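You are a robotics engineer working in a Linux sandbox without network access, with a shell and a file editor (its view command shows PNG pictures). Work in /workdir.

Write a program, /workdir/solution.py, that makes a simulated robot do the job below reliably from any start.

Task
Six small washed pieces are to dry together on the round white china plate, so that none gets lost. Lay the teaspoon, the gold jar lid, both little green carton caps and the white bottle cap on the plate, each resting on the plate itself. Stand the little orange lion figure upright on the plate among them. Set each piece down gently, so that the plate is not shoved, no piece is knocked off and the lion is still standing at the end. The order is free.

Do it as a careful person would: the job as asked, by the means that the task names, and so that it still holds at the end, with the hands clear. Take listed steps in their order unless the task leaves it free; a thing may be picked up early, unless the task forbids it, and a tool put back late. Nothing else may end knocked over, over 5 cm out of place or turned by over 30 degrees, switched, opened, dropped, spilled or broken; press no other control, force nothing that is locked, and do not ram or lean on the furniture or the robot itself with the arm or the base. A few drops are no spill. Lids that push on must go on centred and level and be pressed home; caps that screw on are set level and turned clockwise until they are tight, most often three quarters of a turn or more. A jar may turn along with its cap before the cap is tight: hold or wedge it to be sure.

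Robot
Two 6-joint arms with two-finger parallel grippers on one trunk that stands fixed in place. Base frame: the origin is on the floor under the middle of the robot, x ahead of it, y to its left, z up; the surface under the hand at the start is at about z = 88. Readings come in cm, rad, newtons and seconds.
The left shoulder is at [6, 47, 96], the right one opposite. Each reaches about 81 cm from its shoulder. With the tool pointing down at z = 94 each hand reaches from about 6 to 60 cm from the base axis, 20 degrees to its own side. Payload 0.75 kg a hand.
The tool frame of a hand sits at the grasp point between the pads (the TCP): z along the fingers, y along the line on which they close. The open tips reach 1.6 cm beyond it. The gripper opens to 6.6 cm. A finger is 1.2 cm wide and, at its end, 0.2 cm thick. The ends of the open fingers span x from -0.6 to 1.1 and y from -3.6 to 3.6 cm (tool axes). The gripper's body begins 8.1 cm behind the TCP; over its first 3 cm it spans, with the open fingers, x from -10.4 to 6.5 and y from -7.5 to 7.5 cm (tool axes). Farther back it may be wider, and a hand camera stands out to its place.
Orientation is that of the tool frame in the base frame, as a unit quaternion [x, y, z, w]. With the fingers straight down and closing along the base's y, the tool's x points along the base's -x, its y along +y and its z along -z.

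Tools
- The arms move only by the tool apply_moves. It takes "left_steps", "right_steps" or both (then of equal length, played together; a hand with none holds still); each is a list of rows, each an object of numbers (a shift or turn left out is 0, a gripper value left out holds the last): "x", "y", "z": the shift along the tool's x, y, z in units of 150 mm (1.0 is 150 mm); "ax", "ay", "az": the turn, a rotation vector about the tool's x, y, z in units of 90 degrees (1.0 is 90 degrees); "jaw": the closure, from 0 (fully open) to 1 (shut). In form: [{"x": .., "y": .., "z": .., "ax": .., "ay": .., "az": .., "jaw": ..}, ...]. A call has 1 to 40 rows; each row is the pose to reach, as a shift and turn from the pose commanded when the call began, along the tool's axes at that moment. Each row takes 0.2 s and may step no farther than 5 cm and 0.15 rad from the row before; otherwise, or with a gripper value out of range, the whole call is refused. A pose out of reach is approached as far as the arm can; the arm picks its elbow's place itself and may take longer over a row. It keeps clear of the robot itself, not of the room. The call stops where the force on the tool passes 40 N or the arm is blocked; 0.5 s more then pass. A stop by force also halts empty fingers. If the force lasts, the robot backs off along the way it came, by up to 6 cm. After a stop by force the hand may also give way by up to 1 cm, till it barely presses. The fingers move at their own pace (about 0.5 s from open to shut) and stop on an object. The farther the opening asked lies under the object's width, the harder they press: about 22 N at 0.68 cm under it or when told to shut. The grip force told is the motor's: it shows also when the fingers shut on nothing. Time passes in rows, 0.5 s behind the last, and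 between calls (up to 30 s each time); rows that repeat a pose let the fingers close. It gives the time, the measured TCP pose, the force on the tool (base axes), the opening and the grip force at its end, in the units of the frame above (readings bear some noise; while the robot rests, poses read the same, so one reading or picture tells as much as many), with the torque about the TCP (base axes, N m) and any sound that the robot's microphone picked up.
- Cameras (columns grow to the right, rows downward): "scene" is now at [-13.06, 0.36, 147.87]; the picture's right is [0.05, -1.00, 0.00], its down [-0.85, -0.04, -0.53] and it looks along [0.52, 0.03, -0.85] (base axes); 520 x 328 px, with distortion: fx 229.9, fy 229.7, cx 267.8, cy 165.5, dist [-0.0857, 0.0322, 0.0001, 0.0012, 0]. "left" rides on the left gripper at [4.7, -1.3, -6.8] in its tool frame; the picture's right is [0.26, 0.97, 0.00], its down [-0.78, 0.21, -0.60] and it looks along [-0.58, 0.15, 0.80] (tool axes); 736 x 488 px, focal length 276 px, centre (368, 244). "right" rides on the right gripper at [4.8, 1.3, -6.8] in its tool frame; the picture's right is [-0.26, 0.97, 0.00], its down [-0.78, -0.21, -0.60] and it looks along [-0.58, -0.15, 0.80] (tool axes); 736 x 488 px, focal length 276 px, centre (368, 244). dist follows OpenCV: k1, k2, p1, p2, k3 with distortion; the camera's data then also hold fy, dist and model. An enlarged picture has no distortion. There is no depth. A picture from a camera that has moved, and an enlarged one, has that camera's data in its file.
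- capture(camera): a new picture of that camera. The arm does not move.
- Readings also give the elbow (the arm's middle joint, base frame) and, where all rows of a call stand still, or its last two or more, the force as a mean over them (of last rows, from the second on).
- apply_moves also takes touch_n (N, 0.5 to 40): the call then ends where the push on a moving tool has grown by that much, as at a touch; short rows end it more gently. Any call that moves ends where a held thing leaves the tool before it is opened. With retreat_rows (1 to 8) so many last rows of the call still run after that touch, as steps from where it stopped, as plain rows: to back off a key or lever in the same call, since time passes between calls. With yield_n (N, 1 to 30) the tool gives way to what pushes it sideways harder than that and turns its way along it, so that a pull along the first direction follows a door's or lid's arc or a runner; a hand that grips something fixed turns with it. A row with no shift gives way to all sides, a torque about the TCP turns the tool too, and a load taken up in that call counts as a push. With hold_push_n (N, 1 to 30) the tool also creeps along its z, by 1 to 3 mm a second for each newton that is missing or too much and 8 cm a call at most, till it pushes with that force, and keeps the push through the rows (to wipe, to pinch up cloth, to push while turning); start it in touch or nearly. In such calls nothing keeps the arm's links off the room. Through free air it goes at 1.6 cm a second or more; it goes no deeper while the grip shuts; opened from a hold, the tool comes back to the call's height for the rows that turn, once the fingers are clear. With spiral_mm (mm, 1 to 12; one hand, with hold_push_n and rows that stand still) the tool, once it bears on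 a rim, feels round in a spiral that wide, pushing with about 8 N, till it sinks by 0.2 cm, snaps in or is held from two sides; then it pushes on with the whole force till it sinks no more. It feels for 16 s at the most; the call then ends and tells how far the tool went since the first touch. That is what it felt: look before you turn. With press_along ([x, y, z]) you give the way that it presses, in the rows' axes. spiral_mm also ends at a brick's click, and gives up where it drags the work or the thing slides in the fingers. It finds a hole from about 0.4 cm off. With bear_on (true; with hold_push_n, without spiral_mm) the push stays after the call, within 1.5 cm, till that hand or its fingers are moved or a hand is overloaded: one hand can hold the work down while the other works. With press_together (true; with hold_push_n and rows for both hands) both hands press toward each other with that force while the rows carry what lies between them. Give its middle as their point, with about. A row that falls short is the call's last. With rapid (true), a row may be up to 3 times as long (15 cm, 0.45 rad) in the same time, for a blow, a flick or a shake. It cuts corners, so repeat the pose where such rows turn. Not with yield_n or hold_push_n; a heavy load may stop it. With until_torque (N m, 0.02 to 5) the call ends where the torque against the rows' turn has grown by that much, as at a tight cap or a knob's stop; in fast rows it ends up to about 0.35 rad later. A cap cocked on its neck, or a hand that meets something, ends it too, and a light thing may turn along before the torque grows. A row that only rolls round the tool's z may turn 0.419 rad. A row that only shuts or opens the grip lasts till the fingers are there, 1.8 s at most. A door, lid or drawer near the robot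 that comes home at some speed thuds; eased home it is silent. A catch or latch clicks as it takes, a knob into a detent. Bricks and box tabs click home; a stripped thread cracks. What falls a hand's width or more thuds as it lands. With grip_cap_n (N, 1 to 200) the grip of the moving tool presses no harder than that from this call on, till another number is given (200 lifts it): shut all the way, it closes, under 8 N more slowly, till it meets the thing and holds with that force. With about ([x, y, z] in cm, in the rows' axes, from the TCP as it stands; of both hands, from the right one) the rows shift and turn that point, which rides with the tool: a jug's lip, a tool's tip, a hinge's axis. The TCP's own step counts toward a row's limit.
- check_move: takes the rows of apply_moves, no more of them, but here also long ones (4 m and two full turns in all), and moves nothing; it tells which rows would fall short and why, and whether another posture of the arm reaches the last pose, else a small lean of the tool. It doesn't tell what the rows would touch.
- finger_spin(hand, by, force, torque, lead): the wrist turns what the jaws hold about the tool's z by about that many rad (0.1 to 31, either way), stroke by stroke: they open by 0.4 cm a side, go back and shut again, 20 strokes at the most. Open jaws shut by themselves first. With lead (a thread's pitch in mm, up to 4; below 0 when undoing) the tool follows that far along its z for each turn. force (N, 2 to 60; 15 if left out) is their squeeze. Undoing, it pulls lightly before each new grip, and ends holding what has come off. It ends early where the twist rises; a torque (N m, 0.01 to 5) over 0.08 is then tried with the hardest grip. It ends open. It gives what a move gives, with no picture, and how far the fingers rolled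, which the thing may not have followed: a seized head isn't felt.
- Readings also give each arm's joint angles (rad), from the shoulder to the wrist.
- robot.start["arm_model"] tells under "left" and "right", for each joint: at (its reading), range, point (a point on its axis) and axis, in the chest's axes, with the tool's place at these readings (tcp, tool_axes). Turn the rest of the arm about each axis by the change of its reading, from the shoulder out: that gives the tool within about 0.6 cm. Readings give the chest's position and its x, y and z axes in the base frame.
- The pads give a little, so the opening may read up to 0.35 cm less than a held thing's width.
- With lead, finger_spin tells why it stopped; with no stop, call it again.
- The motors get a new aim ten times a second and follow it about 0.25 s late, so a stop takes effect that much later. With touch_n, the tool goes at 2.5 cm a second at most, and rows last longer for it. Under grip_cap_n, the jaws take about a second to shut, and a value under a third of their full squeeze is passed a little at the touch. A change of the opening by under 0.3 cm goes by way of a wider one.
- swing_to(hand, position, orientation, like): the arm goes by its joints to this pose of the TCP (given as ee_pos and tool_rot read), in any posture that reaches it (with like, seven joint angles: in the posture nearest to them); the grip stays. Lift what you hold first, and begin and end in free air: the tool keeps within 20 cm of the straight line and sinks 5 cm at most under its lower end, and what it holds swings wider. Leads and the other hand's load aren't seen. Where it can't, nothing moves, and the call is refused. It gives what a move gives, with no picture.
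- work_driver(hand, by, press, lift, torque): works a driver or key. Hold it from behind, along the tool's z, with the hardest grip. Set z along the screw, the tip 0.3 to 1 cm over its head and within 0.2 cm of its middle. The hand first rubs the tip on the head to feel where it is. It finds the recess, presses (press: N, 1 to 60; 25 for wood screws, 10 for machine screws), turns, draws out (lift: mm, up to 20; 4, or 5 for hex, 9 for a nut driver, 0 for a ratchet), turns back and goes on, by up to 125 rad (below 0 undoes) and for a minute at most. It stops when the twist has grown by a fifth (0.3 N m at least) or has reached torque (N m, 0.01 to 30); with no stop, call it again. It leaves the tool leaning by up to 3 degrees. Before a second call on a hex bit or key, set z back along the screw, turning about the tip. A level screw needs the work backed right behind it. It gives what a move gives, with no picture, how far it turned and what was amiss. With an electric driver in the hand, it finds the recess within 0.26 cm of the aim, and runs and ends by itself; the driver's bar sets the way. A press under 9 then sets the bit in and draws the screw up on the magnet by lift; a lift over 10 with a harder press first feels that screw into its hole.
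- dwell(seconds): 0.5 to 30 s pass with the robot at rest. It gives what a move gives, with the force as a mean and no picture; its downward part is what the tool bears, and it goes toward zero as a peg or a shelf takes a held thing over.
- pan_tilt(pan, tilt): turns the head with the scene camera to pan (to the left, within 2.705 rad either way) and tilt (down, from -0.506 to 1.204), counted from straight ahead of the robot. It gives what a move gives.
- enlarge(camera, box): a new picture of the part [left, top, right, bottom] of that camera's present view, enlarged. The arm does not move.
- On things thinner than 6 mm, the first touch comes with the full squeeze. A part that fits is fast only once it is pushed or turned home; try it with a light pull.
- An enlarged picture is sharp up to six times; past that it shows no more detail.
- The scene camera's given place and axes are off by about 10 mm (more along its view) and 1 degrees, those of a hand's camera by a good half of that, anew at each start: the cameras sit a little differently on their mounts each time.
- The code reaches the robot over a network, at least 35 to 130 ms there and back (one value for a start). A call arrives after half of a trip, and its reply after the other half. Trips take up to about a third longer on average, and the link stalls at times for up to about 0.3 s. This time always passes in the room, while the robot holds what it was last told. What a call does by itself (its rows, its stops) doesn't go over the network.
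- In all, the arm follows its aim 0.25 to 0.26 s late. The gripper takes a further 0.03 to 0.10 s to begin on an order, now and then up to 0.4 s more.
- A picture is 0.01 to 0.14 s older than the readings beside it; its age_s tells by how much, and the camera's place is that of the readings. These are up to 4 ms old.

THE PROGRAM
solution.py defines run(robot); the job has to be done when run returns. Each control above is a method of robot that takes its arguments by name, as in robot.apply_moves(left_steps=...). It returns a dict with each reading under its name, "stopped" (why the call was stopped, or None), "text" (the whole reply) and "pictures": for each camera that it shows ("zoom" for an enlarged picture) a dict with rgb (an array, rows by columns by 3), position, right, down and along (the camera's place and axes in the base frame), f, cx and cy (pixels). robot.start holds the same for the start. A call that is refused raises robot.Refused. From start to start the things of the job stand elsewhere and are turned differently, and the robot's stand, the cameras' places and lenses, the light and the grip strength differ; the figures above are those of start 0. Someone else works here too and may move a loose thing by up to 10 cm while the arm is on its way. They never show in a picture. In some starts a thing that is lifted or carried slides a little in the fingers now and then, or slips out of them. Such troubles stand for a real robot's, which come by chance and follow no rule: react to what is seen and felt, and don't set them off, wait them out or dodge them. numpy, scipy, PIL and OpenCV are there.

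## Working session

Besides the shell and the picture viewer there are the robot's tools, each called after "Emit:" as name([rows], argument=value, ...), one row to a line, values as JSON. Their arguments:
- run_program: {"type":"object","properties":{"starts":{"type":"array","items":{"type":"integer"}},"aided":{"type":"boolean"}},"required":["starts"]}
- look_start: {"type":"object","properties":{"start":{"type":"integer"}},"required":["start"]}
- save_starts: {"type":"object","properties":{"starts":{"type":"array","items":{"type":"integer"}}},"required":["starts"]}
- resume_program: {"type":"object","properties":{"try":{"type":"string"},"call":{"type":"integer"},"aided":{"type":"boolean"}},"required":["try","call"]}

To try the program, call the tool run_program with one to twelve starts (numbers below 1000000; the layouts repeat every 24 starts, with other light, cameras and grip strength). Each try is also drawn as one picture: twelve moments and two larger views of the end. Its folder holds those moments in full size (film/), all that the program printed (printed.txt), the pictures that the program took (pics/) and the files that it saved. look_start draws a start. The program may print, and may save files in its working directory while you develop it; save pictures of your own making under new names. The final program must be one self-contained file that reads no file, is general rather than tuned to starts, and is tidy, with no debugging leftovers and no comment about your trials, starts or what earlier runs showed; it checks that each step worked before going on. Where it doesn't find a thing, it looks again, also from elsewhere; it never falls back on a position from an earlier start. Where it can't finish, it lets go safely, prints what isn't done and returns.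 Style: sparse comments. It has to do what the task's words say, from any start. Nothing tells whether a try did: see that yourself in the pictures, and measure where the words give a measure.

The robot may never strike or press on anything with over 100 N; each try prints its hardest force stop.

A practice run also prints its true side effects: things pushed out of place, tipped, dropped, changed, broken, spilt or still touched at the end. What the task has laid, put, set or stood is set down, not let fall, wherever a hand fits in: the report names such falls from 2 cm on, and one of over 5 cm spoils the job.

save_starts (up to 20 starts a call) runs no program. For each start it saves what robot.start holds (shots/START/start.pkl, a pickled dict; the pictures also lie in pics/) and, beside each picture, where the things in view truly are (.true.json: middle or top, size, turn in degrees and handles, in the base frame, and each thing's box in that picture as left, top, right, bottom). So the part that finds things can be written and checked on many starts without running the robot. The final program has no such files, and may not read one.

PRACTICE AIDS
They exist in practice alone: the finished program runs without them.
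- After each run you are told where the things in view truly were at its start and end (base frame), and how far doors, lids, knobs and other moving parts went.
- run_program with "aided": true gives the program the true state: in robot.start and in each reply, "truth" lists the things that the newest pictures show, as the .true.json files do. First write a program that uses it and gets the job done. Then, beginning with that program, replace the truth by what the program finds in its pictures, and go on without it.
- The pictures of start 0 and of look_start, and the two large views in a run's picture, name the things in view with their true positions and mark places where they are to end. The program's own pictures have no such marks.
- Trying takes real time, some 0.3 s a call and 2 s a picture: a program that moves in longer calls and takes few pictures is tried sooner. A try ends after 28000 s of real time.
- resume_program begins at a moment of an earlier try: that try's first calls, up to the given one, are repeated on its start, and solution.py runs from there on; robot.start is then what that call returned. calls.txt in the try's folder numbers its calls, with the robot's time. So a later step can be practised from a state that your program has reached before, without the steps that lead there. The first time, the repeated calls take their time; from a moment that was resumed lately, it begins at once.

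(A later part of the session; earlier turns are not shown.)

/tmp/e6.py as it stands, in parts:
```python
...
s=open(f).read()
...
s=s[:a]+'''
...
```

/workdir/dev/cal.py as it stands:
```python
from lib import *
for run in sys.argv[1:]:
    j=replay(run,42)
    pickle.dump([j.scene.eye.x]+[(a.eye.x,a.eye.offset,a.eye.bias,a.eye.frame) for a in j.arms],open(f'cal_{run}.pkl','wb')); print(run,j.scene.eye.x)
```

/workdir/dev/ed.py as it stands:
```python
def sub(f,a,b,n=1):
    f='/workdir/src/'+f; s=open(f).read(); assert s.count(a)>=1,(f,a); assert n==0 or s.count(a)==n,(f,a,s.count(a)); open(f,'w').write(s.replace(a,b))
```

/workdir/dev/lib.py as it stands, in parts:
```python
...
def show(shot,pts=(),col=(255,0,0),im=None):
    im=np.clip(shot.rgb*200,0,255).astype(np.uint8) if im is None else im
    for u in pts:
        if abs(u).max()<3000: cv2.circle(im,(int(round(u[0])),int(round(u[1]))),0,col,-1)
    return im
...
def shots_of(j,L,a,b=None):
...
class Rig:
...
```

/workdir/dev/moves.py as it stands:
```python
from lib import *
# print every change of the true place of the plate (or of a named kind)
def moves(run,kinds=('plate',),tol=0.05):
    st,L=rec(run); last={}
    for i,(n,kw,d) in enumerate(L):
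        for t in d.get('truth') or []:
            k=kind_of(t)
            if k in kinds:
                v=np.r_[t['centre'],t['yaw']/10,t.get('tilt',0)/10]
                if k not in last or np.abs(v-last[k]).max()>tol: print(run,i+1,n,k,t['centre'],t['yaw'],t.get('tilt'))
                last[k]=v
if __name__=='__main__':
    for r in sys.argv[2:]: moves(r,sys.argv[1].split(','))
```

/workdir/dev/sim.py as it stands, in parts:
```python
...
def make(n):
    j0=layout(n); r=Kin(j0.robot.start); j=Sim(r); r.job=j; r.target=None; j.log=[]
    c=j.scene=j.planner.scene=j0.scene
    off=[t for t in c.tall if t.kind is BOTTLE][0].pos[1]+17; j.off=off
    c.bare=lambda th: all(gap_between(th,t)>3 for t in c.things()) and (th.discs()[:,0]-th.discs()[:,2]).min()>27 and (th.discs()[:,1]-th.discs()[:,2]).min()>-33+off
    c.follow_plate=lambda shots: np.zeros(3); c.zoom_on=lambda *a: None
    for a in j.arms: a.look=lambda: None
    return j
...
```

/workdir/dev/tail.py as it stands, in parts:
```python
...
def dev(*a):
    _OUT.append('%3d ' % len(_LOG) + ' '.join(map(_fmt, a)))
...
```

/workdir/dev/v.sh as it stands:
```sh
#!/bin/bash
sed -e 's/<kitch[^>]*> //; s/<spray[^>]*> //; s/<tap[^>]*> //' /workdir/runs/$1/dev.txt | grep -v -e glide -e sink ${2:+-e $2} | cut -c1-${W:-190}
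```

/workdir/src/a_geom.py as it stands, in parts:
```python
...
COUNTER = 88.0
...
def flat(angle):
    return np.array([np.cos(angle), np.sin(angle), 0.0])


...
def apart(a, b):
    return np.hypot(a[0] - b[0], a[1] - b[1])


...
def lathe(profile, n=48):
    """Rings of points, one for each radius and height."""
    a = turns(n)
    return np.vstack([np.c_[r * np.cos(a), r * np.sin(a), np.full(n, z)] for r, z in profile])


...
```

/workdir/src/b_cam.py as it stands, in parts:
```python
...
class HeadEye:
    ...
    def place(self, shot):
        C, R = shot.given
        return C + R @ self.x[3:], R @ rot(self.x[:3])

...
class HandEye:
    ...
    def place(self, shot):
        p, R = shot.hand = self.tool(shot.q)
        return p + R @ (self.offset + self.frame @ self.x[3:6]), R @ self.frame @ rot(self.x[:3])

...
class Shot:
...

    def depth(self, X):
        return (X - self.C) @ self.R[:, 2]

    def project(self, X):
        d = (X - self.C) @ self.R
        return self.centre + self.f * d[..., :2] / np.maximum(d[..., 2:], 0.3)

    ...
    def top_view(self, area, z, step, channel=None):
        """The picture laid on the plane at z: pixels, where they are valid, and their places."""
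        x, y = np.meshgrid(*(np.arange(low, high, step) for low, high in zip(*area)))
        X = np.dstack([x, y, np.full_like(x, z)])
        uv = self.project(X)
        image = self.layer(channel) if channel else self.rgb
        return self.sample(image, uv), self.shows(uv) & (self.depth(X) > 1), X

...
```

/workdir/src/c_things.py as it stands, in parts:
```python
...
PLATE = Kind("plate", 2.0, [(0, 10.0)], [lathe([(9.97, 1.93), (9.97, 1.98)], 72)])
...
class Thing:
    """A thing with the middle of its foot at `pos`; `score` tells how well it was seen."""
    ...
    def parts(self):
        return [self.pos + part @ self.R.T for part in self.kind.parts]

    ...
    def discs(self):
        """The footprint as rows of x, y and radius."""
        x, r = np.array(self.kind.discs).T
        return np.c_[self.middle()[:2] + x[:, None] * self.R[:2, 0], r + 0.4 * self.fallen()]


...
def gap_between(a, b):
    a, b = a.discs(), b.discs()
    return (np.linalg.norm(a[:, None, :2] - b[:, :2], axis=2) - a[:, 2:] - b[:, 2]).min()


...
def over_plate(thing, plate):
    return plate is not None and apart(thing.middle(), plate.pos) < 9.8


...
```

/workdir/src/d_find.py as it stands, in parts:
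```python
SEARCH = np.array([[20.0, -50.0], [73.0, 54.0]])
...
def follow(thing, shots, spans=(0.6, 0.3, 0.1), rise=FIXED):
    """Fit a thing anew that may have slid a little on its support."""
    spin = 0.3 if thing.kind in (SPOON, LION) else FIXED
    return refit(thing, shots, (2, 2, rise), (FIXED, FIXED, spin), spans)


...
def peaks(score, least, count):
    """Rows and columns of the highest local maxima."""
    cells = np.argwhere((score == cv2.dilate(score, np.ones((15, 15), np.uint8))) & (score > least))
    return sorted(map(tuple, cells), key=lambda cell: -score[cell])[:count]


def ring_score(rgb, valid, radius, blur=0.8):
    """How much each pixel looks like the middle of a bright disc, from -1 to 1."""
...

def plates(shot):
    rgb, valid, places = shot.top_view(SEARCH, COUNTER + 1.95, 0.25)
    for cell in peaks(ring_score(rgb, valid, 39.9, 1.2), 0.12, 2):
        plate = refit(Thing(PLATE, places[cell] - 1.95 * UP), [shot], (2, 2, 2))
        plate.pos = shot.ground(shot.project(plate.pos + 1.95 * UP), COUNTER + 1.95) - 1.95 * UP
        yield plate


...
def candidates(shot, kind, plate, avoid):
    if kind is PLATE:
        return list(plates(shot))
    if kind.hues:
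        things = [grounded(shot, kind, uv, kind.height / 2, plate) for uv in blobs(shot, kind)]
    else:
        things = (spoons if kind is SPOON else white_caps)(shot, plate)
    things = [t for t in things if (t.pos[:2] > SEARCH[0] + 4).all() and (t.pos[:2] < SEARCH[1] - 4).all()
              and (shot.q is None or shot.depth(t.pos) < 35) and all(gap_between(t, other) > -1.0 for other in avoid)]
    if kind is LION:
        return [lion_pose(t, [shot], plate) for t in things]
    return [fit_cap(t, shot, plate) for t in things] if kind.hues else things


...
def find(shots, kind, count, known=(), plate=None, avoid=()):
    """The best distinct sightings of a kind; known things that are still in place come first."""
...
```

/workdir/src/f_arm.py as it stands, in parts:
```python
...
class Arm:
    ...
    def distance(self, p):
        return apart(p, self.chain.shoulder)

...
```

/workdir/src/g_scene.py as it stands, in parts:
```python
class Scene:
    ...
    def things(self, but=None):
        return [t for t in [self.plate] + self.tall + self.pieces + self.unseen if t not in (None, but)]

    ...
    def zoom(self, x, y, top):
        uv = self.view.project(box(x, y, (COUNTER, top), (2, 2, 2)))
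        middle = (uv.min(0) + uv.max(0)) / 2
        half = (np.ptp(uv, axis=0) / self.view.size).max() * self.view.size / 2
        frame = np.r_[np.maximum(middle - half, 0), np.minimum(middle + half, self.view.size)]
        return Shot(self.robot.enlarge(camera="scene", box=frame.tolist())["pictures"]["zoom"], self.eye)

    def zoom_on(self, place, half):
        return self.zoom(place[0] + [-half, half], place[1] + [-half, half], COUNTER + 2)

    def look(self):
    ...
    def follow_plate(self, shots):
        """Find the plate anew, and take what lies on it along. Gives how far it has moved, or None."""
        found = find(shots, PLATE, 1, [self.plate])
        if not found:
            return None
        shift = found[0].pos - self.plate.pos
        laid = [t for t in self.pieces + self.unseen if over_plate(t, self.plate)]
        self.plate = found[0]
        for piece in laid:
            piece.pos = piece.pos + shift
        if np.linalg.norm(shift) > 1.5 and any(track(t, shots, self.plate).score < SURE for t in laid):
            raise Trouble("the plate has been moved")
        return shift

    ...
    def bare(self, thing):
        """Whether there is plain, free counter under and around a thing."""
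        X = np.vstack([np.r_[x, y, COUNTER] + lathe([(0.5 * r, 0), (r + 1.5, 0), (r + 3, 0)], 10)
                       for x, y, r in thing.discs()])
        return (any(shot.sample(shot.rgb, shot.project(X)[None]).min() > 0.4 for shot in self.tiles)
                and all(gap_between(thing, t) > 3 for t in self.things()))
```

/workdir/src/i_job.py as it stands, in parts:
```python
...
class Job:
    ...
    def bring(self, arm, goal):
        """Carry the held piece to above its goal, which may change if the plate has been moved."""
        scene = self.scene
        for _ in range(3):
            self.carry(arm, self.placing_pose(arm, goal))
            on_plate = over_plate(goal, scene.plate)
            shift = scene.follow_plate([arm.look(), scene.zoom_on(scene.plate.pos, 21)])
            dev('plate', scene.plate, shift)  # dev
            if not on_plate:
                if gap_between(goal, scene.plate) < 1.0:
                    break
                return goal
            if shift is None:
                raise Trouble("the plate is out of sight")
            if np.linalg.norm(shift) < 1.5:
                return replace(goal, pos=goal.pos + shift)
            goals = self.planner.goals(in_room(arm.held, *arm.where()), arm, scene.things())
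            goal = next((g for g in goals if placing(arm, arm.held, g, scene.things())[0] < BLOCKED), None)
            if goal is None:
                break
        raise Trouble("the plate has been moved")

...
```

```bash
cd /workdir/dev; python - <<'E'
from ed import sub
sub('g_scene.py','''        """Whether there is plain, free counter under and around a thing."""
        X = np.vstack([np.r_[x, y, COUNTER] + lathe([(0.5 * r, 0), (r + 1.5, 0), (r + 3, 0)], 10)
                       for x, y, r in thing.discs()])
''','''        """Whether there is plain, free counter under and around a thing, well back from the front edge."""
        X = np.vstack([[x, y, COUNTER] + np.r_[lathe([(0.5 * r, 0), (r + 1.5, 0), (r + 3, 0)], 10), [[-r - 6, 0, 0]]]
                       for x, y, r in thing.discs()])
''')
E
cat > x_plate.py <<'E'


_put, _cal, _n = Job.put, Job.calibrate, []
def _seed(robot):
    return int(abs(robot.start["left_ee_pos"][0] * 1e3 + robot.start["right_ee_pos"][1] * 1e5))
def _shift_put(self, arm, goal):
    scene = self.scene
    _n.append(1)
    rng = np.random.default_rng([_seed(self.robot), len(_n)])
    if over_plate(goal, scene.plate) and rng.random() < 0.7:
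        for _ in range(20):
            shift = flat(rng.uniform(0, 7)) * rng.uniform(3, 10)
            ghost = replace(scene.plate, pos=scene.plate.pos + shift)
            laid = [t for t in scene.pieces if over_plate(t, scene.plate)]
            if all(gap_between(ghost, t) > 0.3 for t in scene.things(but=scene.plate) if t not in laid) and arm.distance(goal.pos + shift) < 66:
                scene.plate = ghost
                for t in laid:
                    t.pos = t.pos + shift
                goal = replace(goal, pos=goal.pos + shift)
                dev('SHIFTED', shift)
                break
    return _put(self, arm, goal)
Job.put = _shift_put
def _cal_twice(self, pan, tilt):
    ok = _cal(self, pan, tilt)
    return ok and [0.8, 0.85, 0.75, 0.9].index(tilt) >= _seed(self.robot) % 4
Job.calibrate = _cal_twice
E
python build.py x_plate.py
```

```text
1857 lines
```

Emit:
run_program(starts=[18,21,32,34], aided=true)

```text
start 18: the program ran to its end; ended at 643 s after 367 calls; force stops 0; side effects: none; picture: runs/019_start18/film.png
truly, at the start (base frame, cm): teaspoon middle [31.8, -22.9, 88.7], turned -116.0 degrees; side plate middle [43.1, 3.5, 89.0], turned 4.0 degrees; lid middle [50.0, -17.0, 88.7], turned -90.0 degrees; lid middle [39.0, 21.0, 88.5], turned -90.0 degrees; lid middle [40.0, -15.0, 88.5], turned -90.0 degrees; washing-up liquid cap middle [30.0, 17.0, 88.9], turned -90.0 degrees; lion straw topper middle [59.7, 14.4, 90.0], turned -61.0 degrees; top linen unit drawer middle [42.1, 9.1, 77.2], slid to 0.0 (shut 0.0, open 38.5); spray bottle trigger middle [65.0, -13.3, 110.5], turned to -0.0 degrees (shut 0.0, open 20.0); spray bottle middle [65.0, -17.0, 101.5], turned -90.0 degrees; kitchen roll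 middle [65.0, 31.0, 99.5], turned -90.0 degrees
truly, at the end (base frame, cm): teaspoon middle [39.5, 5.4, 89.7], turned -119.0 degrees; side plate middle [43.1, 3.5, 89.0], turned 4.0 degrees; lid middle [42.2, -1.4, 89.6], turned -72.0 degrees; lid middle [45.8, 8.9, 89.4], turned -44.0 degrees; lid middle [47.8, 1.0, 89.2], turned -101.0 degrees; washing-up liquid cap middle [48.4, 5.5, 89.7], turned -101.0 degrees; lion straw topper middle [43.3, 4.8, 90.6], turned -44.0 degrees; kitchen roll middle [65.0, 31.0, 99.5], turned -90.0 degrees
truly, parts that move: top linen unit drawer slides from 0 (shut) to 385 (open) mm: 0 at the start, 0 to 0 on the way, 0 at the end; spray bottle trigger turns from 0 (shut) to 20 (open) degrees: -0 at the start, -0 to -0 on the way, -0 at the end; pure water lever turns from 0 (shut) to 80 (open) degrees: 0 at the start, 0 to 0 on the way, 0 at the end; second linen unit drawer slides from 0 (shut) to 385 (open) mm: 0 at the start, 0 to 0 on the way, 0 at the end; filtered water lever turns from 0 (shut) to 80 (open) degrees: 0 at the start, 0 to 0 on the way, 0 at the end
the plate has been moved
the plate has been moved
the white bottle cap can't be set down there
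the plate has been moved
All six pieces are on the plate, and the lion stands.
calls 367 cpu 72

start 21: the program ran to its end; ended at 554 s after 325 calls; force stops 0; side effects: none; picture: runs/019_start21/film.png
truly, at the start (base frame, cm): teaspoon middle [31.7, -29.1, 88.7], turned -50.0 degrees; side plate middle [45.0, 6.7, 89.0], turned 88.0 degrees; lid middle [50.0, -17.0, 88.7], turned -90.0 degrees; lid middle [39.0, 21.0, 88.5], turned -90.0 degrees; lid middle [40.0, -15.0, 88.5], turned -90.0 degrees; washing-up liquid cap middle [30.0, 17.0, 88.9], turned -90.0 degrees; lion straw topper middle [59.3, 17.0, 90.0], turned -94.0 degrees; top linen unit drawer middle [42.1, 9.1, 77.2], slid to 0.0 (shut 0.0, open 38.5); kitchen roll middle [65.0, 31.0, 99.5], turned -90.0 degrees; spray bottle trigger middle [65.0, -13.3, 110.5], turned to -0.0 degrees (shut 0.0, open 20.0); spray bottle middle [65.0, -17.0, 101.5], turned -90.0 degrees
truly, at the end (base frame, cm): teaspoon middle [43.2, 5.8, 89.7], turned 23.0 degrees; side plate middle [45.0, 6.7, 89.0], turned 88.0 degrees; lid middle [44.9, 1.2, 89.7], turned -56.0 degrees; lid middle [50.1, 4.0, 89.2], turned -113.0 degrees; lid middle [47.6, 12.0, 89.2], turned -135.0 degrees; washing-up liquid cap middle [38.9, 7.9, 89.8], turned -90.0 degrees; lion straw topper middle [43.3, 10.3, 90.6], turned -92.0 degrees; kitchen roll middle [65.0, 31.0, 99.5], turned -90.0 degrees
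truly, parts that move: top linen unit drawer slides from 0 (shut) to 385 (open) mm: 0 at the start, 0 to 0 on the way, 0 at the end; spray bottle trigger turns from 0 (shut) to 20 (open) degrees: -0 at the start, -0 to -0 on the way, -0 at the end; pure water lever turns from 0 (shut) to 80 (open) degrees: 0 at the start, 0 to 0 on the way, 0 at the end; second linen unit drawer slides from 0 (shut) to 385 (open) mm: 0 at the start, 0 to 0 on the way, 0 at the end; filtered water lever turns from 0 (shut) to 80 (open) degrees: 0 at the start, 0 to 0 on the way, 0 at the end
the plate is out of sight
the plate has been moved
the plate is out of sight
the plate is out of sight
All six pieces are on the plate, and the lion stands.
calls 325 cpu 42

start 32: the program ran to its end; ended at 556 s after 347 calls; force stops 0; side effects: none; picture: runs/019_start32/film.png
truly, at the start (base frame, cm): teaspoon middle [35.9, -29.2, 88.7], turned 116.0 degrees; side plate middle [47.3, 5.4, 89.0], turned 67.0 degrees; lid middle [50.0, -17.0, 88.7], turned -90.0 degrees; lid middle [39.0, 21.0, 88.5], turned -90.0 degrees; lid middle [40.0, -15.0, 88.5], turned -90.0 degrees; washing-up liquid cap middle [30.0, 17.0, 88.9], turned -90.0 degrees; lion straw topper middle [48.8, 29.9, 90.0], turned -122.0 degrees; top linen unit drawer middle [42.1, 9.1, 77.2], slid to 0.0 (shut 0.0, open 38.5); spray bottle trigger middle [65.0, -13.3, 110.5], turned to -0.0 degrees (shut 0.0, open 20.0); spray bottle middle [65.0, -17.0, 101.5], turned -90.0 degrees; kitchen roll middle [65.0, 31.0, 99.5], turned -90.0 degrees
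truly, at the end (base frame, cm): teaspoon middle [49.9, 9.3, 89.8], turned -37.0 degrees; side plate middle [47.3, 5.4, 89.0], turned 67.0 degrees; lid middle [42.2, 4.1, 89.7], turned -87.0 degrees; lid middle [43.8, 9.8, 89.2], turned -163.0 degrees; lid middle [46.2, 0.1, 89.2], turned -50.0 degrees; washing-up liquid cap middle [50.4, 1.0, 89.5], turned -68.0 degrees; lion straw topper middle [48.2, 5.5, 90.6], turned -115.0 degrees; heater temperature dial middle [44.8, -41.5, 143.0], turned to 0.0 degrees (shut -45.0, open 45.0); kitchen roll middle [65.0, 31.0, 99.5], turned -90.0 degrees; pure water lever middle [64.0, -47.8, 93.0], turned to 0.0 degrees (shut 0.0, open 80.0)
truly, parts that move: top linen unit drawer slides from 0 (shut) to 385 (open) mm: 0 at the start, 0 to 0 on the way, 0 at the end; spray bottle trigger turns from 0 (shut) to 20 (open) degrees: -0 at the start, -0 to -0 on the way, -0 at the end; heater temperature dial turns from -45 (shut) to 45 (open) degrees: 0 at the start, 0 to 0 on the way, 0 at the end; pure water lever turns from 0 (shut) to 80 (open) degrees: 0 at the start, 0 to 0 on the way, 0 at the end; second linen unit drawer slides from 0 (shut) to 385 (open) mm: 0 at the start, 0 to 0 on the way, 0 at the end; filtered water lever turns from 0 (shut) to 80 (open) degrees: 0 at the start, 0 to 0 on the way, 0 at the end
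the plate is out of sight
the plate has been moved
the plate has been moved
the plate is out of sight
the plate has been moved
All six pieces are on the plate, and the lion stands.
calls 347 cpu 43

start 34: the program ran to its end; ended at 1088 s after 647 calls; force stops 0; side effects: none; picture: runs/019_start34/film.png
truly, at the start (base frame, cm): teaspoon middle [35.6, -16.5, 88.7], turned -73.0 degrees; side plate middle [54.7, 2.2, 89.0], turned 95.0 degrees; lid middle [55.0, -17.0, 88.7], turned -90.0 degrees; lid middle [44.0, 21.0, 88.5], turned -90.0 degrees; lid middle [45.0, -15.0, 88.5], turned -90.0 degrees; washing-up liquid cap middle [35.0, 17.0, 88.9], turned -90.0 degrees; lion straw topper middle [51.5, 22.5, 90.0], turned 99.0 degrees; top linen unit drawer middle [47.1, 9.1, 77.2], slid to 0.0 (shut 0.0, open 38.5); kitchen roll middle [70.0, 31.0, 99.5], turned -90.0 degrees; spray bottle trigger middle [70.0, -13.3, 110.5], turned to -0.0 degrees (shut 0.0, open 20.0)
truly, at the end (base frame, cm): teaspoon middle [56.4, 6.3, 89.7], turned -29.0 degrees; side plate middle [54.7, 2.2, 89.0], turned 95.0 degrees; lid middle [54.9, -3.4, 89.8], turned -64.0 degrees; lid middle [49.6, 1.0, 89.2], turned -67.0 degrees; lid middle [57.9, 8.4, 89.5], turned -95.0 degrees; washing-up liquid cap middle [50.5, 5.5, 89.5], turned -54.0 degrees; lion straw topper middle [56.4, 0.9, 90.6], turned 111.0 degrees
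truly, parts that move: top linen unit drawer slides from 0 (shut) to 385 (open) mm: 0 at the start, 0 to 0 on the way, 0 at the end; spray bottle trigger turns from 0 (shut) to 20 (open) degrees: -0 at the start, -0 to -0 on the way, -0 at the end; second linen unit drawer slides from 0 (shut) to 385 (open) mm: 0 at the start, 0 to 0 on the way, 0 at the end; pure water lever turns from 0 (shut) to 80 (open) degrees: 0 at the start, 0 to 0 on the way, 0 at the end; filtered water lever turns from 0 (shut) to 80 (open) degrees: 0 at the start, 0 to 0 on the way, 0 at the end; third linen unit drawer slides from 0 (shut) to 385 (open) mm: 0 at the start, 0 to 0 on the way, 0 at the end
the plate has been moved
the plate is out of sight
the plate has been moved
the white bottle cap can't be set down there
the plate has been moved
the plate has been moved
the plate is out of sight
the plate has been moved
the plate is out of sight
the plate is out of sight
the plate has been moved
the plate has been moved
the plate has been moved
the plate has been moved
the plate is out of sight
the white bottle cap can't be set down there
All six pieces are on the plate, and the lion stands.
calls 647 cpu 69
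```

```bash
cd /workdir/dev; export OMP_NUM_THREADS=1 OPENBLAS_NUM_THREADS=1; for r in 18 21 32 34; do echo == $r; W=150 ./v.sh 019_start$r seen | grep -e SHIFT -e ' plate ' -e trouble -e calibrated | sed 's/yaw.*tilt0//; s/,88.00//' | tr '\n' ';' | cut -c1-2500; echo; done; python moves.py plate 019_start18 019_start21 019_start32 019_start34 | wc -l
```

```text
== 18
 42 calibrated [0.23 0.25 0.17] 5; 82 calibrated [0.25 0.24 0.16] 5;122 calibrated [0.24 0.27 0.17] 5;133 plate <plate 43.53,3.57  s0.78> [-0.01  0.   -0.  ];154 SHIFTED [-4.25 -6.07  0.  ];158 plate <plate 43.56,3.58  s0.88> [4.27 6.08 0.  ];162 plate <plate 43.53,3.57  s0.81> [-0.03 -0.   -0.  ];184 plate <plate 43.55,3.58  s0.90> [0.   0.01 0.  ];205 SHIFTED [ 1.53 -5.7   0.  ];209 trouble the plate has been moved;215 plate <plate 43.53,3.57  s1.00> [ 0.02  0.   -0.  ];236 SHIFTED [-3.3  -6.14  0.  ];240 trouble the plate has been moved;246 plate <plate 43.53,3.58  s1.00> [ 0.02  0.   -0.  ];271 plate <plate 43.53,3.57  s0.82> [-0.01  0.   -0.  ];293 SHIFTED [ 1.73 -5.15  0.  ];293 trouble the white bottle cap can't be set down there;324 plate <plate 43.54,3.57  s0.88> [ 0.    0.01 -0.  ];347 plate <plate 43.56,3.59  s0.69> [0.02 0.03 0.  ];

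== 21
 42 calibrated [0.26 0.30 0.13] 5; 49 SHIFTED [-5.06  0.29  0.  ]; 53 plate <plate 44.92,7.08  s0.78> [ 5.05 -0.31 -0.  ]; 57 plate <plate 44.93,7.10  s0.83> [0.01 0.02 0.  ]; 78 SHIFTED [-6.82  1.08  0.  ]; 82 plate <plate 38.11,8.18  s1.00> None; 82 trouble the plate is out of sight; 87 plate <plate 44.91,7.11  s0.99> [ 6.79 -1.07 -0.  ];109 plate <plate 44.92,7.10  s0.68> [-0.01 -0.    0.  ];130 plate <plate 44.92,7.11  s0.91> [-0.02  0.01 -0.  ];153 SHIFTED [-7.97 -0.21  0.  ];157 trouble the plate has been moved;163 plate <plate 44.92,7.11  s0.88> [ 0.02  0.   -0.  ];184 SHIFTED [-6.7   0.91  0.  ];188 plate <plate 38.23,8.01  s1.00> None;188 trouble the plate is out of sight;194 plate <plate 44.95,7.07  s1.00> [ 6.72 -0.94  0.  ];215 SHIFTED [-3.94 -8.45  0.  ];219 plate <plate 40.99,-1.35  s1.00> None;219 trouble the plate is out of sight;225 plate <plate 40.99,-1.35  s1.00> None;250 plate <plate 44.91,7.11  s0.76> [-0.02  0.01 -0.  ];272 plate <plate 44.91,7.12  s0.69> [-0.02  0.02 -0.  ];299 SHIFTED [3.5  0.92 0.  ];303 plate <plate 44.91,7.10  s0.96> [-3.52 -0.92  0.  ];307 plate <plate 44.91,7.10  s0.90> [-0.  0. -0.];

== 32
 42 calibrated [0.22 0.27 0.14] 5; 49 SHIFTED [ 2.83 -1.79  0.  ]; 53 plate <plate 47.68,5.69  s0.79> [-2.84  1.8  -0.  ]; 57 plate <plate 47.65,5.65  s0.77> [-0.03 -0.04 -0.  ]; 82 plate <plate 47.69,5.69  s0.51> [0.   0.01 0.  ];106 plate <plate 47.67,5.70  s0.86> [-0.02  0.02 -0.  ];125 SHIFTED [-1.95 -2.52  0.  ];129 plate <plate 45.73,3.16  s1.00> None;129 trouble the plate is out of sight;165 SHIFTED [2.08 2.98 0.  ];169 trouble the plate has been moved;175 plate <plate 47.67,5.70  s1.00> [-0.02  0.01 -0.  ];197 SHIFTED [6.5  4.87 0.  ];201 plate <plate 47.69,5.70  s0.97> [-6.5  -4.84  0.  ];206 plate <plate 47.68,5.70  s0.83>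 [-0.01 -0.01 -0.  ];230 SHIFTED [-6.04  3.69  0.  ];234 plate <plate 47.69,5.64  s0.61> [ 6.05 -3.74  0.  ];238 plate <plate 47.68,5.68  s0.88> [-0.01  0.05  0.  ];258 SHIFTED [2.11 2.21 0.  ];262 plate <plate 47.66,5.70  s0.82> [-2.13 -2.19 -0.  ];266 plate <plate 47.65,5.70  s0.71> [-0.01 -0.    0.  ];284 SHIFTED [-5.66 -4.01  0.  ];288 plate <plate 42.02,1.68  s1.00> None;288 trouble the plate is out of sight;328 plate <plate 47.66,5.70  s0.78> [-0.02  0.02 -0.  ];

== 34
 42 calibrated [0.23 0.27 0.15] 5; 49 SHIFTED [-4.97  5.15  0.  ]; 53 plate <plate 54.62,1.92  s0.76> [ 4.96 -5.15 -0.  ]; 57 plate <plate 54.60,1.91  s1.00> [-0.02 -0.01  0.  ]; 78 SHIFTED [-6.75  0.84  0.  ]; 82 plate <plate 54.63,1.93  s0.78> [ 6.74 -0.84 -0.  ]; 86 plate <plate 54.63,1.93  s0.76> [ 0.01  0.   -0.  ];109 plate <plate 54.60,1.90  s0.76> [-0.03 -0.02 -0.  ];130 SHIFTED [-1.06 -3.01  0.  ];134 trouble the plate has been moved;140 plate <plate 54.64,1.93  s0.90> [-0.18 -0.06 -0.  ];161 SHIFTED [-8.56  3.37  0.  ];165 plate <plate 54.63,1.93  s0.94> [ 8.56 -3.37  0.  ];169 plate <plate 54.64,1.93  s0.93> [ 0.01  0.   -0.  ];191 SHIFTED [-4.86 -7.58  0.  ];195 plate <plate 49.77,-5.65  s1.00> None;195 trouble the plate is out of sight;229 SHIFTED [ 2.9  -2.06  0.  ];229 trouble the white bottle cap can't be set down there;256 SHIFTED [1.58 3.3  0.  ];260 trouble the plate has been moved;265 plate <plate 54.65,1.93  s0.99> [ 0.01 -0.01 -0.  ];283 SHIFTED [-8.33 -2.92  0.  ];287 plate <plate 46.31,-0.99  s1.00> None;287 trouble the plate is out of sight;293 plate <plate 54.63,1.94  s0.87> [8.32 2.93 0.  ];316 SHIFTED [-8.61 -4.37  0.  ];320 trouble the plate has been moved;326 plate <plate 54.64,1.93  s0.79> [ 0.03 -0.01 -0.  ];348 SHIFTED [-9.46 -1.58  0.  ];352 plate <plate 45.17,0.35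  s1.00> None;352 trouble the plate is out of sight;358 plate <plate 54.63,1.93  s0.99> [9.45 1.58 0.  ];381 SHIFTED [-5.42 -7.93  0.  ];385 plate <plate 49.21,-6.00  s1.00> None;385 trouble the plate is out of sight;390 plate <plate 49.21,-6.00  s1.00> None;408 SHIFTED [2.04 5.27 0.  ];412 trouble the plate has been moved;417 plate <plate 54.65,1.93  s0.98> [ 0.01 -0.   -0.  ];435 SHIFTED [-4.5   1.97  0.  ];439 trouble the plate has been moved;444 plate <plate 54.64,1.94  s0.64> [-0.    0.01 -0.  ];463 SHIFTED [-2.95 -0.73  0.  ];467 plate <plate 54.63,1.95  s0.76> [2.94 0.75 0.  ];471 plate <plate 54.64,1.94  s0.70> [ 0.   -0.01 -0.  ];497 SHIFTED [3.96 2.44 0.  ];501 trouble the plate has been moved;506 plate <plate 54.64,1.94  s0.99> [ 0.01 -0.01 -0.  ];531 SHIFTED [ 4.23 -3.66  0.  ];535 trouble the plate has been moved;540 plate <plate 54.65,1.93  s0.97> [ 0. -0. -0.];566 SHIFTED [-2.89  0.82  0.  ];570 plate <plate 51.75,2.75  s1.00> None;570 trouble the plate is out of sight;575 plate <plate 54.65,1.94  s0.97> [ 2.9  -0.81  0.  ];599 SHIFTED [ 3.44 -2.22  0.  ];599 trouble the white bottle cap can't be set down there;604 plate <plate 54.65,1.93  s0.89> [

4
```

```bash
cd /workdir/dev; export OMP_NUM_THREADS=1 OPENBLAS_NUM_THREADS=1; python cal.py 019_start21 019_start32 019_start34 >/dev/null; cat > t65.py <<'E'
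from lib import *
cases=[('019_start21',(44.92,7.10),(82,188,219,225,109)),('019_start32',(47.67,5.70),(82,129,288,234)),('019_start34',(54.63,1.93),(195,287,352,385,390,570,444))]
ims=[]
for run,P,calls in cases:
    j=Rig(run); P=np.r_[P,88]
    for c in calls:
        S=[s for i,s in shots_of(j,j.L,c-2,c)]
        if 'mask' in sys.argv: S[1].mask_arms()
        tr=[follow(Thing(PLATE,P),[s]) for s in S]
        print(run,c,'tracked',[round(t.score,2) for t in tr],'found',[[(round(apart(t.pos,P),2),round(t.score,2)) for t in plates(s)] for s in S])
        ims.append(np.vstack([cv2.resize(show(s,s.project(Thing(PLATE,P).parts()[0]),im=np.clip(s.rgb*200,0,255).astype(np.uint8)),(240,160),interpolation=cv2.INTER_AREA) for s in S]))
cv2.imwrite('/workdir/m1.png',np.vstack([np.hstack(ims[k:k+5]) for k in (0,5,10)])[...,::-1])
E
python t65.py | sed 's/np.float64//g'
```

```text
019_start21 82 tracked [(0.59), (0.6)] found [[((20.24), (0.05)), ((46.57), 0.0)], [((15.42), (0.16)), ((20.38), (0.14))]]
019_start21 188 tracked [(0.59), (0.47)] found [[((14.31), (0.26)), ((16.29), (0.43))], [((19.24), (0.11)), ((22.39), (0.06))]]
019_start21 219 tracked [(0.34), (0.42)] found [[((22.9), 0.0), ((20.87), (0.06))], [((26.73), (0.13)), ((20.61), (0.14))]]
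019_start21 225 tracked [(0.65), (0.4)] found [[((19.98), (0.05)), ((18.53), (0.08))], [((20.6), (0.12)), ((18.74), (0.1))]]
019_start21 109 tracked [(0.41), (0.68)] found [[((8.82), (0.17)), ((46.93), 0.0)], [((17.09), (0.11)), ((17.21), (0.11))]]
019_start32 82 tracked [(0.39), (0.51)] found [[((12.52), 0.0)], [((20.6), (0.18)), ((12.43), (0.04))]]
019_start32 129 tracked [(0.5), (0.63)] found [[((7.13), (0.08)), ((34.2), (0.14))], [((18.18), (0.18)), ((19.25), (0.14))]]
019_start32 288 tracked [(0.74), (0.56)] found [[((30.68), 0.0), ((20.95), 0.0)], [((20.79), (0.15)), ((11.09), (0.09))]]
019_start32 234 tracked [(0.62), (0.6)] found [[((27.51), (0.08)), ((11.18), (0.09))], [((20.64), (0.13)), ((0.07), (0.61))]]
019_start34 195 tracked [(0.52), (0.44)] found [[((34.19), (0.25)), ((18.4), (0.25))], [((18.17), (0.09)), ((14.52), (0.09))]]
019_start34 287 tracked [(0.11), (0.76)] found [[((45.8), (0.31)), ((15.61), (0.22))], [((16.55), (0.19)), ((20.82), (0.1))]]
019_start34 352 tracked [(0.16), (0.53)] found [[((38.67), (0.26)), ((10.54), (0.2))], [((19.32), (0.21)), ((20.57), (0.13))]]
019_start34 385 tracked [(0.52), (0.44)] found [[((34.15), (0.22)), ((21.29), (0.21))], [((18.27), (0.09)), ((13.01), (0.21))]]
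019_start34 390 tracked [(0.64), (0.52)] found [[((33.89), (0.21)), ((31.83), (0.26))], [((21.0), (0.11)), ((21.45), (0.12))]]
019_start34 570 tracked [(0.86), (0.74)] found [[((11.17), (0.22)), ((9.37), (0.39))], [((17.39), (0.23)), ((13.02), (0.17))]]
019_start34 444 tracked [(0.45), (0.64)] found [[((30.39), (0.35)), ((32.37), (0.18))], [((0.01), (0.64)), ((24.87), (0.24))]]
```

View /workdir/m1.png

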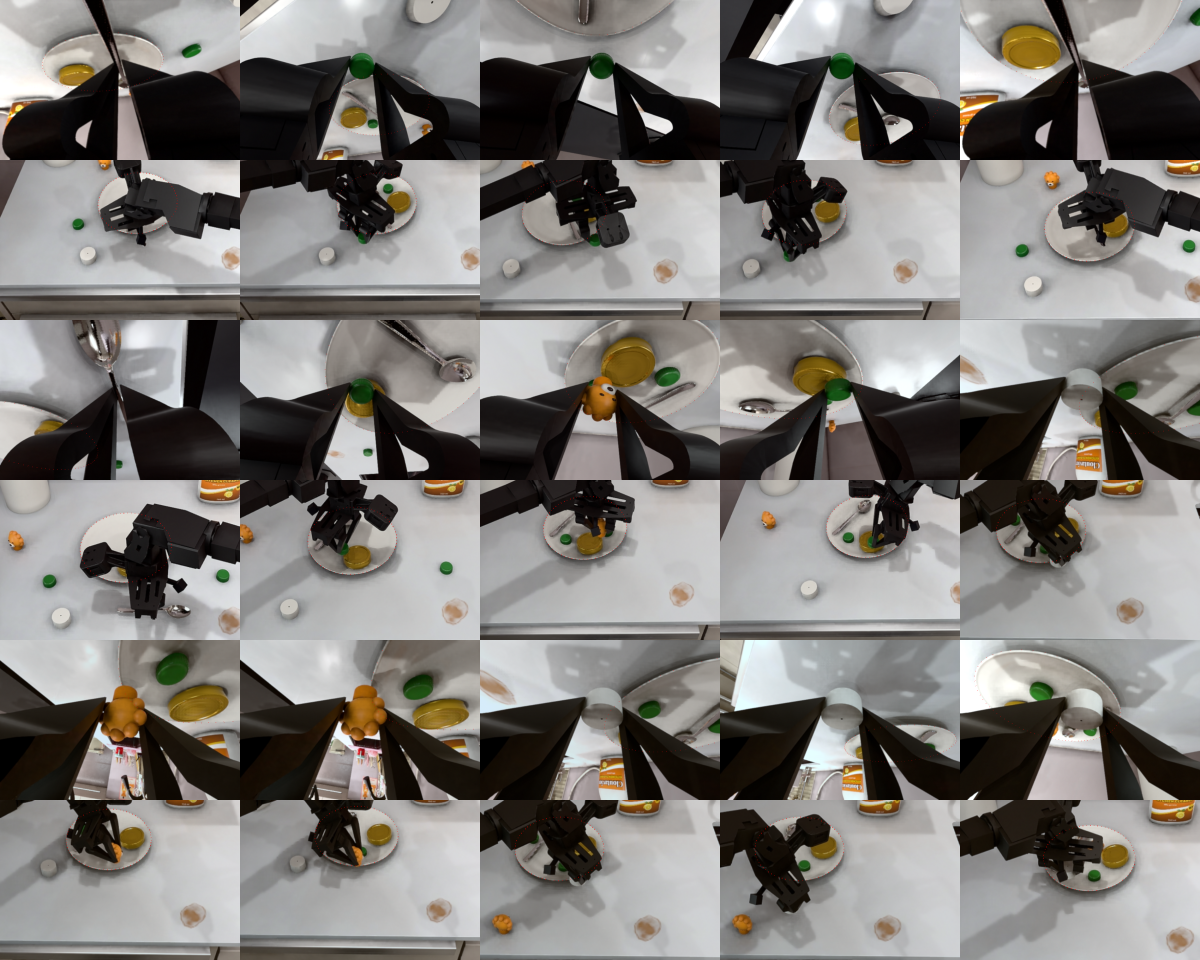

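```bash
cd /workdir/dev; export OMP_NUM_THREADS=1 OPENBLAS_NUM_THREADS=1; python - <<'E'
from ed import sub
sub('b_cam.py','''    def depth(self, X):''','''    def mask_arms(self):
        black = cv2.morphologyEx(np.uint8(self.rgb.max(2) < 0.45), cv2.MORPH_OPEN, np.ones((5, 5), np.uint8))
        self.hidden = cv2.dilate(black, np.ones((7, 7), np.uint8))

    def depth(self, X):''')
sub('g_scene.py','''    def zoom_on(self, place, half):
        return self.zoom(place[0] + [-half, half], place[1] + [-half, half], COUNTER + 2)
''','''    def zoom_on_plate(self):
        x, y, _ = self.plate.pos
        shot = self.zoom((x - 21, x + 21), (y - 21, y + 21), COUNTER + 2)
        shot.mask_arms()
        return shot
''')
sub('i_job.py','scene.zoom_on(scene.plate.pos, 21)','scene.zoom_on_plate()')
sub('d_find.py','0.12, 2):','0.08, 5):')
E
sed -i 's/c.zoom_on=/c.zoom_on_plate=/' sim.py; sed -i 's/for t in plates(s)\] for s in S\]/for t in sorted(plates(s),key=lambda t:-t.score)[:2]] for s in S]/' t65.py; python t65.py mask | sed 's/np.float64//g'
```

```text
019_start21 82 tracked [(0.59), (1.0)] found [[((24.54), (0.09)), ((41.82), (0.08))], [((0.02), (1.0)), ((18.07), (0.11))]]
019_start21 188 tracked [(0.59), (0.85)] found [[((16.29), (0.43)), ((14.31), (0.26))], [((20.82), (0.16)), ((17.32), (0.14))]]
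019_start21 219 tracked [(0.34), (0.47)] found [[((20.87), (0.06)), ((22.9), 0.0)], [((14.04), (0.09)), ((26.45), (0.08))]]
019_start21 225 tracked [(0.65), (0.56)] found [[((16.87), (0.11)), ((18.53), (0.08))], [((21.87), (0.1)), ((21.97), (0.1))]]
019_start21 109 tracked [(0.41), (1.0)] found [[((13.99), (0.2)), ((8.82), (0.17))], [((0.01), (1.0)), ((21.18), (0.17))]]
019_start32 82 tracked [(0.39), (0.84)] found [[((22.14), (0.09)), ((12.52), 0.0)], [((0.04), (0.84)), ((20.36), (0.1))]]
019_start32 129 tracked [(0.5), (0.97)] found [[((34.2), (0.14)), ((32.82), (0.12))], [((22.02), (0.13)), ((22.57), (0.13))]]
019_start32 288 tracked [(0.74), (1.0)] found [[((13.32), (0.45)), ((21.67), (0.07))], [((0.03), (1.0)), ((20.83), (0.2))]]
019_start32 234 tracked [(0.62), (1.0)] found [[((18.18), (0.19)), ((26.35), (0.16))], [((0.05), (1.0)), ((20.45), (0.12))]]
019_start34 195 tracked [(0.52), (0.53)] found [[((42.29), (0.36)), ((34.19), (0.25))], [((25.48), (0.12)), ((20.23), (0.08))]]
019_start34 287 tracked [(0.11), (0.94)] found [[((45.8), (0.31)), ((45.64), (0.24))], [((23.94), (0.12)), ((19.82), (0.11))]]
019_start34 352 tracked [(0.16), (0.8)] found [[((38.67), (0.26)), ((40.59), (0.22))], [((18.2), (0.12)), ((20.89), (0.1))]]
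019_start34 385 tracked [(0.52), (0.5)] found [[((43.38), (0.37)), ((20.26), (0.32))], [((20.3), (0.16)), ((33.17), (0.11))]]
019_start34 390 tracked [(0.64), (0.86)] found [[((42.8), (0.39)), ((31.83), (0.26))], [((21.12), (0.11)), ((18.22), (0.1))]]
019_start34 570 tracked [(0.86), (0.97)] found [[((0.02), (0.86)), ((9.37), (0.39))], [((0.02), (0.97)), ((18.36), (0.17))]]
019_start34 444 tracked [(0.45), (0.99)] found [[((34.22), (0.45)), ((30.39), (0.35))], [((0.01), (0.99)), ((13.57), (0.16))]]
```

```bash
cd /workdir/dev; export OMP_NUM_THREADS=1 OPENBLAS_NUM_THREADS=1; python - <<'E'
from ed import sub
sub('d_find.py','''def plates(shot):
    rgb, valid, places = shot.top_view(SEARCH, COUNTER + 1.95, 0.25)
    for cell in peaks(ring_score(rgb, valid, 39.9, 1.2), 0.08, 5):
''','''def plates(shot, former):
    rgb, valid, places = shot.top_view(SEARCH, COUNTER + 1.95, 0.25)
    near = apart(np.moveaxis(places, 2, 0), former.pos) < 11.5 if former else 1.0
    for cell in peaks(ring_score(rgb, valid, 39.9, 1.2) * near, 0.06, 4):
''')
sub('d_find.py','list(plates(shot))','list(plates(shot, plate))')
sub('g_scene.py','found = find(shots, PLATE, 1, [self.plate])\n','found = find(shots, PLATE, 1, [self.plate], self.plate)\n')
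E
sed -i 's/sorted(plates(s),/sorted(plates(s,Thing(PLATE,P+[-6,-3,0])),/' t65.py; python t65.py mask | sed 's/np.float64//g'
```

```text
019_start21 82 tracked [(0.59), (1.0)] found [[((0.23), (0.64)), ((13.02), (0.12))], [((0.02), (1.0)), ((15.94), (0.17))]]
019_start21 188 tracked [(0.59), (0.85)] found [[((0.1), (0.58)), ((17.69), (0.11))], [((0.05), (0.85)), ((17.32), (0.14))]]
019_start21 219 tracked [(0.34), (0.47)] found [[((16.32), (0.2)), ((14.41), (0.14))], [((0.01), (0.47)), ((13.72), (0.1))]]
019_start21 225 tracked [(0.65), (0.56)] found [[((16.87), (0.11)), ((12.28), (0.07))], [((15.8), (0.13)), ((16.26), (0.12))]]
019_start21 109 tracked [(0.41), (1.0)] found [[((12.98), (0.12)), ((10.06), (0.03))], [((0.01), (1.0)), ((4.76), (0.13))]]
019_start32 82 tracked [(0.39), (0.84)] found [[((0.17), (0.39)), ((13.94), (0.09))], [((0.04), (0.84)), ((14.51), (0.09))]]
019_start32 129 tracked [(0.5), (0.97)] found [[((17.28), (0.19)), ((16.58), (0.09))], [((0.04), (0.95)), ((18.38), (0.06))]]
019_start32 288 tracked [(0.74), (1.0)] found [[((9.52), (0.09)), ((4.42), (0.08))], [((0.03), (1.0)), ((18.17), (0.11))]]
019_start32 234 tracked [(0.62), (1.0)] found [[((18.19), (0.09)), ((11.18), (0.09))], [((0.05), (1.0)), ((15.37), (0.16))]]
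019_start34 195 tracked [(0.52), (0.53)] found [[((14.29), (0.25)), ((8.42), (0.15))], [((18.45), (0.07)), ((18.03), 0.0)]]
019_start34 287 tracked [(0.11), (0.94)] found [[((14.59), (0.16)), ((13.15), (0.16))], [((0.02), (0.94)), ((18.17), (0.13))]]
019_start34 352 tracked [(0.16), (0.8)] found [[((13.06), (0.22)), ((10.54), (0.2))], [((0.03), (0.8)), ((18.1), (0.1))]]
019_start34 385 tracked [(0.52), (0.5)] found [[((13.29), (0.17)), ((7.3), (0.15))], [((0.03), (0.48)), ((17.08), (0.14))]]
019_start34 390 tracked [(0.64), (0.86)] found [[((0.07), (0.63)), ((16.37), (0.11))], [((0.02), (0.86)), ((15.71), (0.13))]]
019_start34 570 tracked [(0.86), (0.97)] found [[((0.02), (0.86)), ((9.67), (0.08))], [((0.02), (0.97)), ((17.06), (0.08))]]
019_start34 444 tracked [(0.45), (0.99)] found [[((13.52), (0.19)), ((17.32), (0.14))], [((0.01), (0.99)), ((15.56), (0.14))]]
```

```bash
cd /workdir/dev; export OMP_NUM_THREADS=1 OPENBLAS_NUM_THREADS=1; cp -r ../src ../src_v6; (python sim.py move 0 55 -q > s1.txt 2>&1 &  python sim.py move 55 110 -q > s2.txt 2>&1; wait); cut -c1-260 s1.txt s2.txt; awk 'length>120{print FILENAME": "FNR": "length}' ../src/*.py | tr '\n' ' '
```

```text
17 <white 33.16,18.63,88.00 yaw-90 tilt0 s1.00> Rgol:0.40 Rtea:0.15 Lgre:0.50 Rgre:0.30 Lwhi:0.58 Llio:0.50  q5 0.28 room -0.08  (['attempt', 'park'], [0.1, 2.4, 1.0], [1.9, 93.1]) 9s
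48 <lion 60.75,-0.26,88.00 yaw34 tilt0 s1.00> Rgol:0.15 Rtea:0.30 Lgre:0.30 Rgre:0.00 Lwhi:0.40 UNDONE ['lion'] q5 0.58 room 0.18   9s
72 <lion 62.78,4.05,88.00 yaw34 tilt0 s1.00> Rgol:0.15 Rtea:0.30 Lgre:0.30 Rgre:0.00 Lwhi:0.40 UNDONE ['lion'] q5 0.58 room 0.18   12s
89 <lion 62.86,1.86,88.00 yaw54 tilt0 s1.00> Rgol:0.40 Rtea:0.30 Lgre:0.65 Rgre:0.15 Rwhi:0.50 UNDONE ['lion'] q5 0.36 room 0.16   10s
../src/d_find.py: 178: 121 ../src/h_plan.py: 250: 121 ../src/i_job.py: 179: 122 
```

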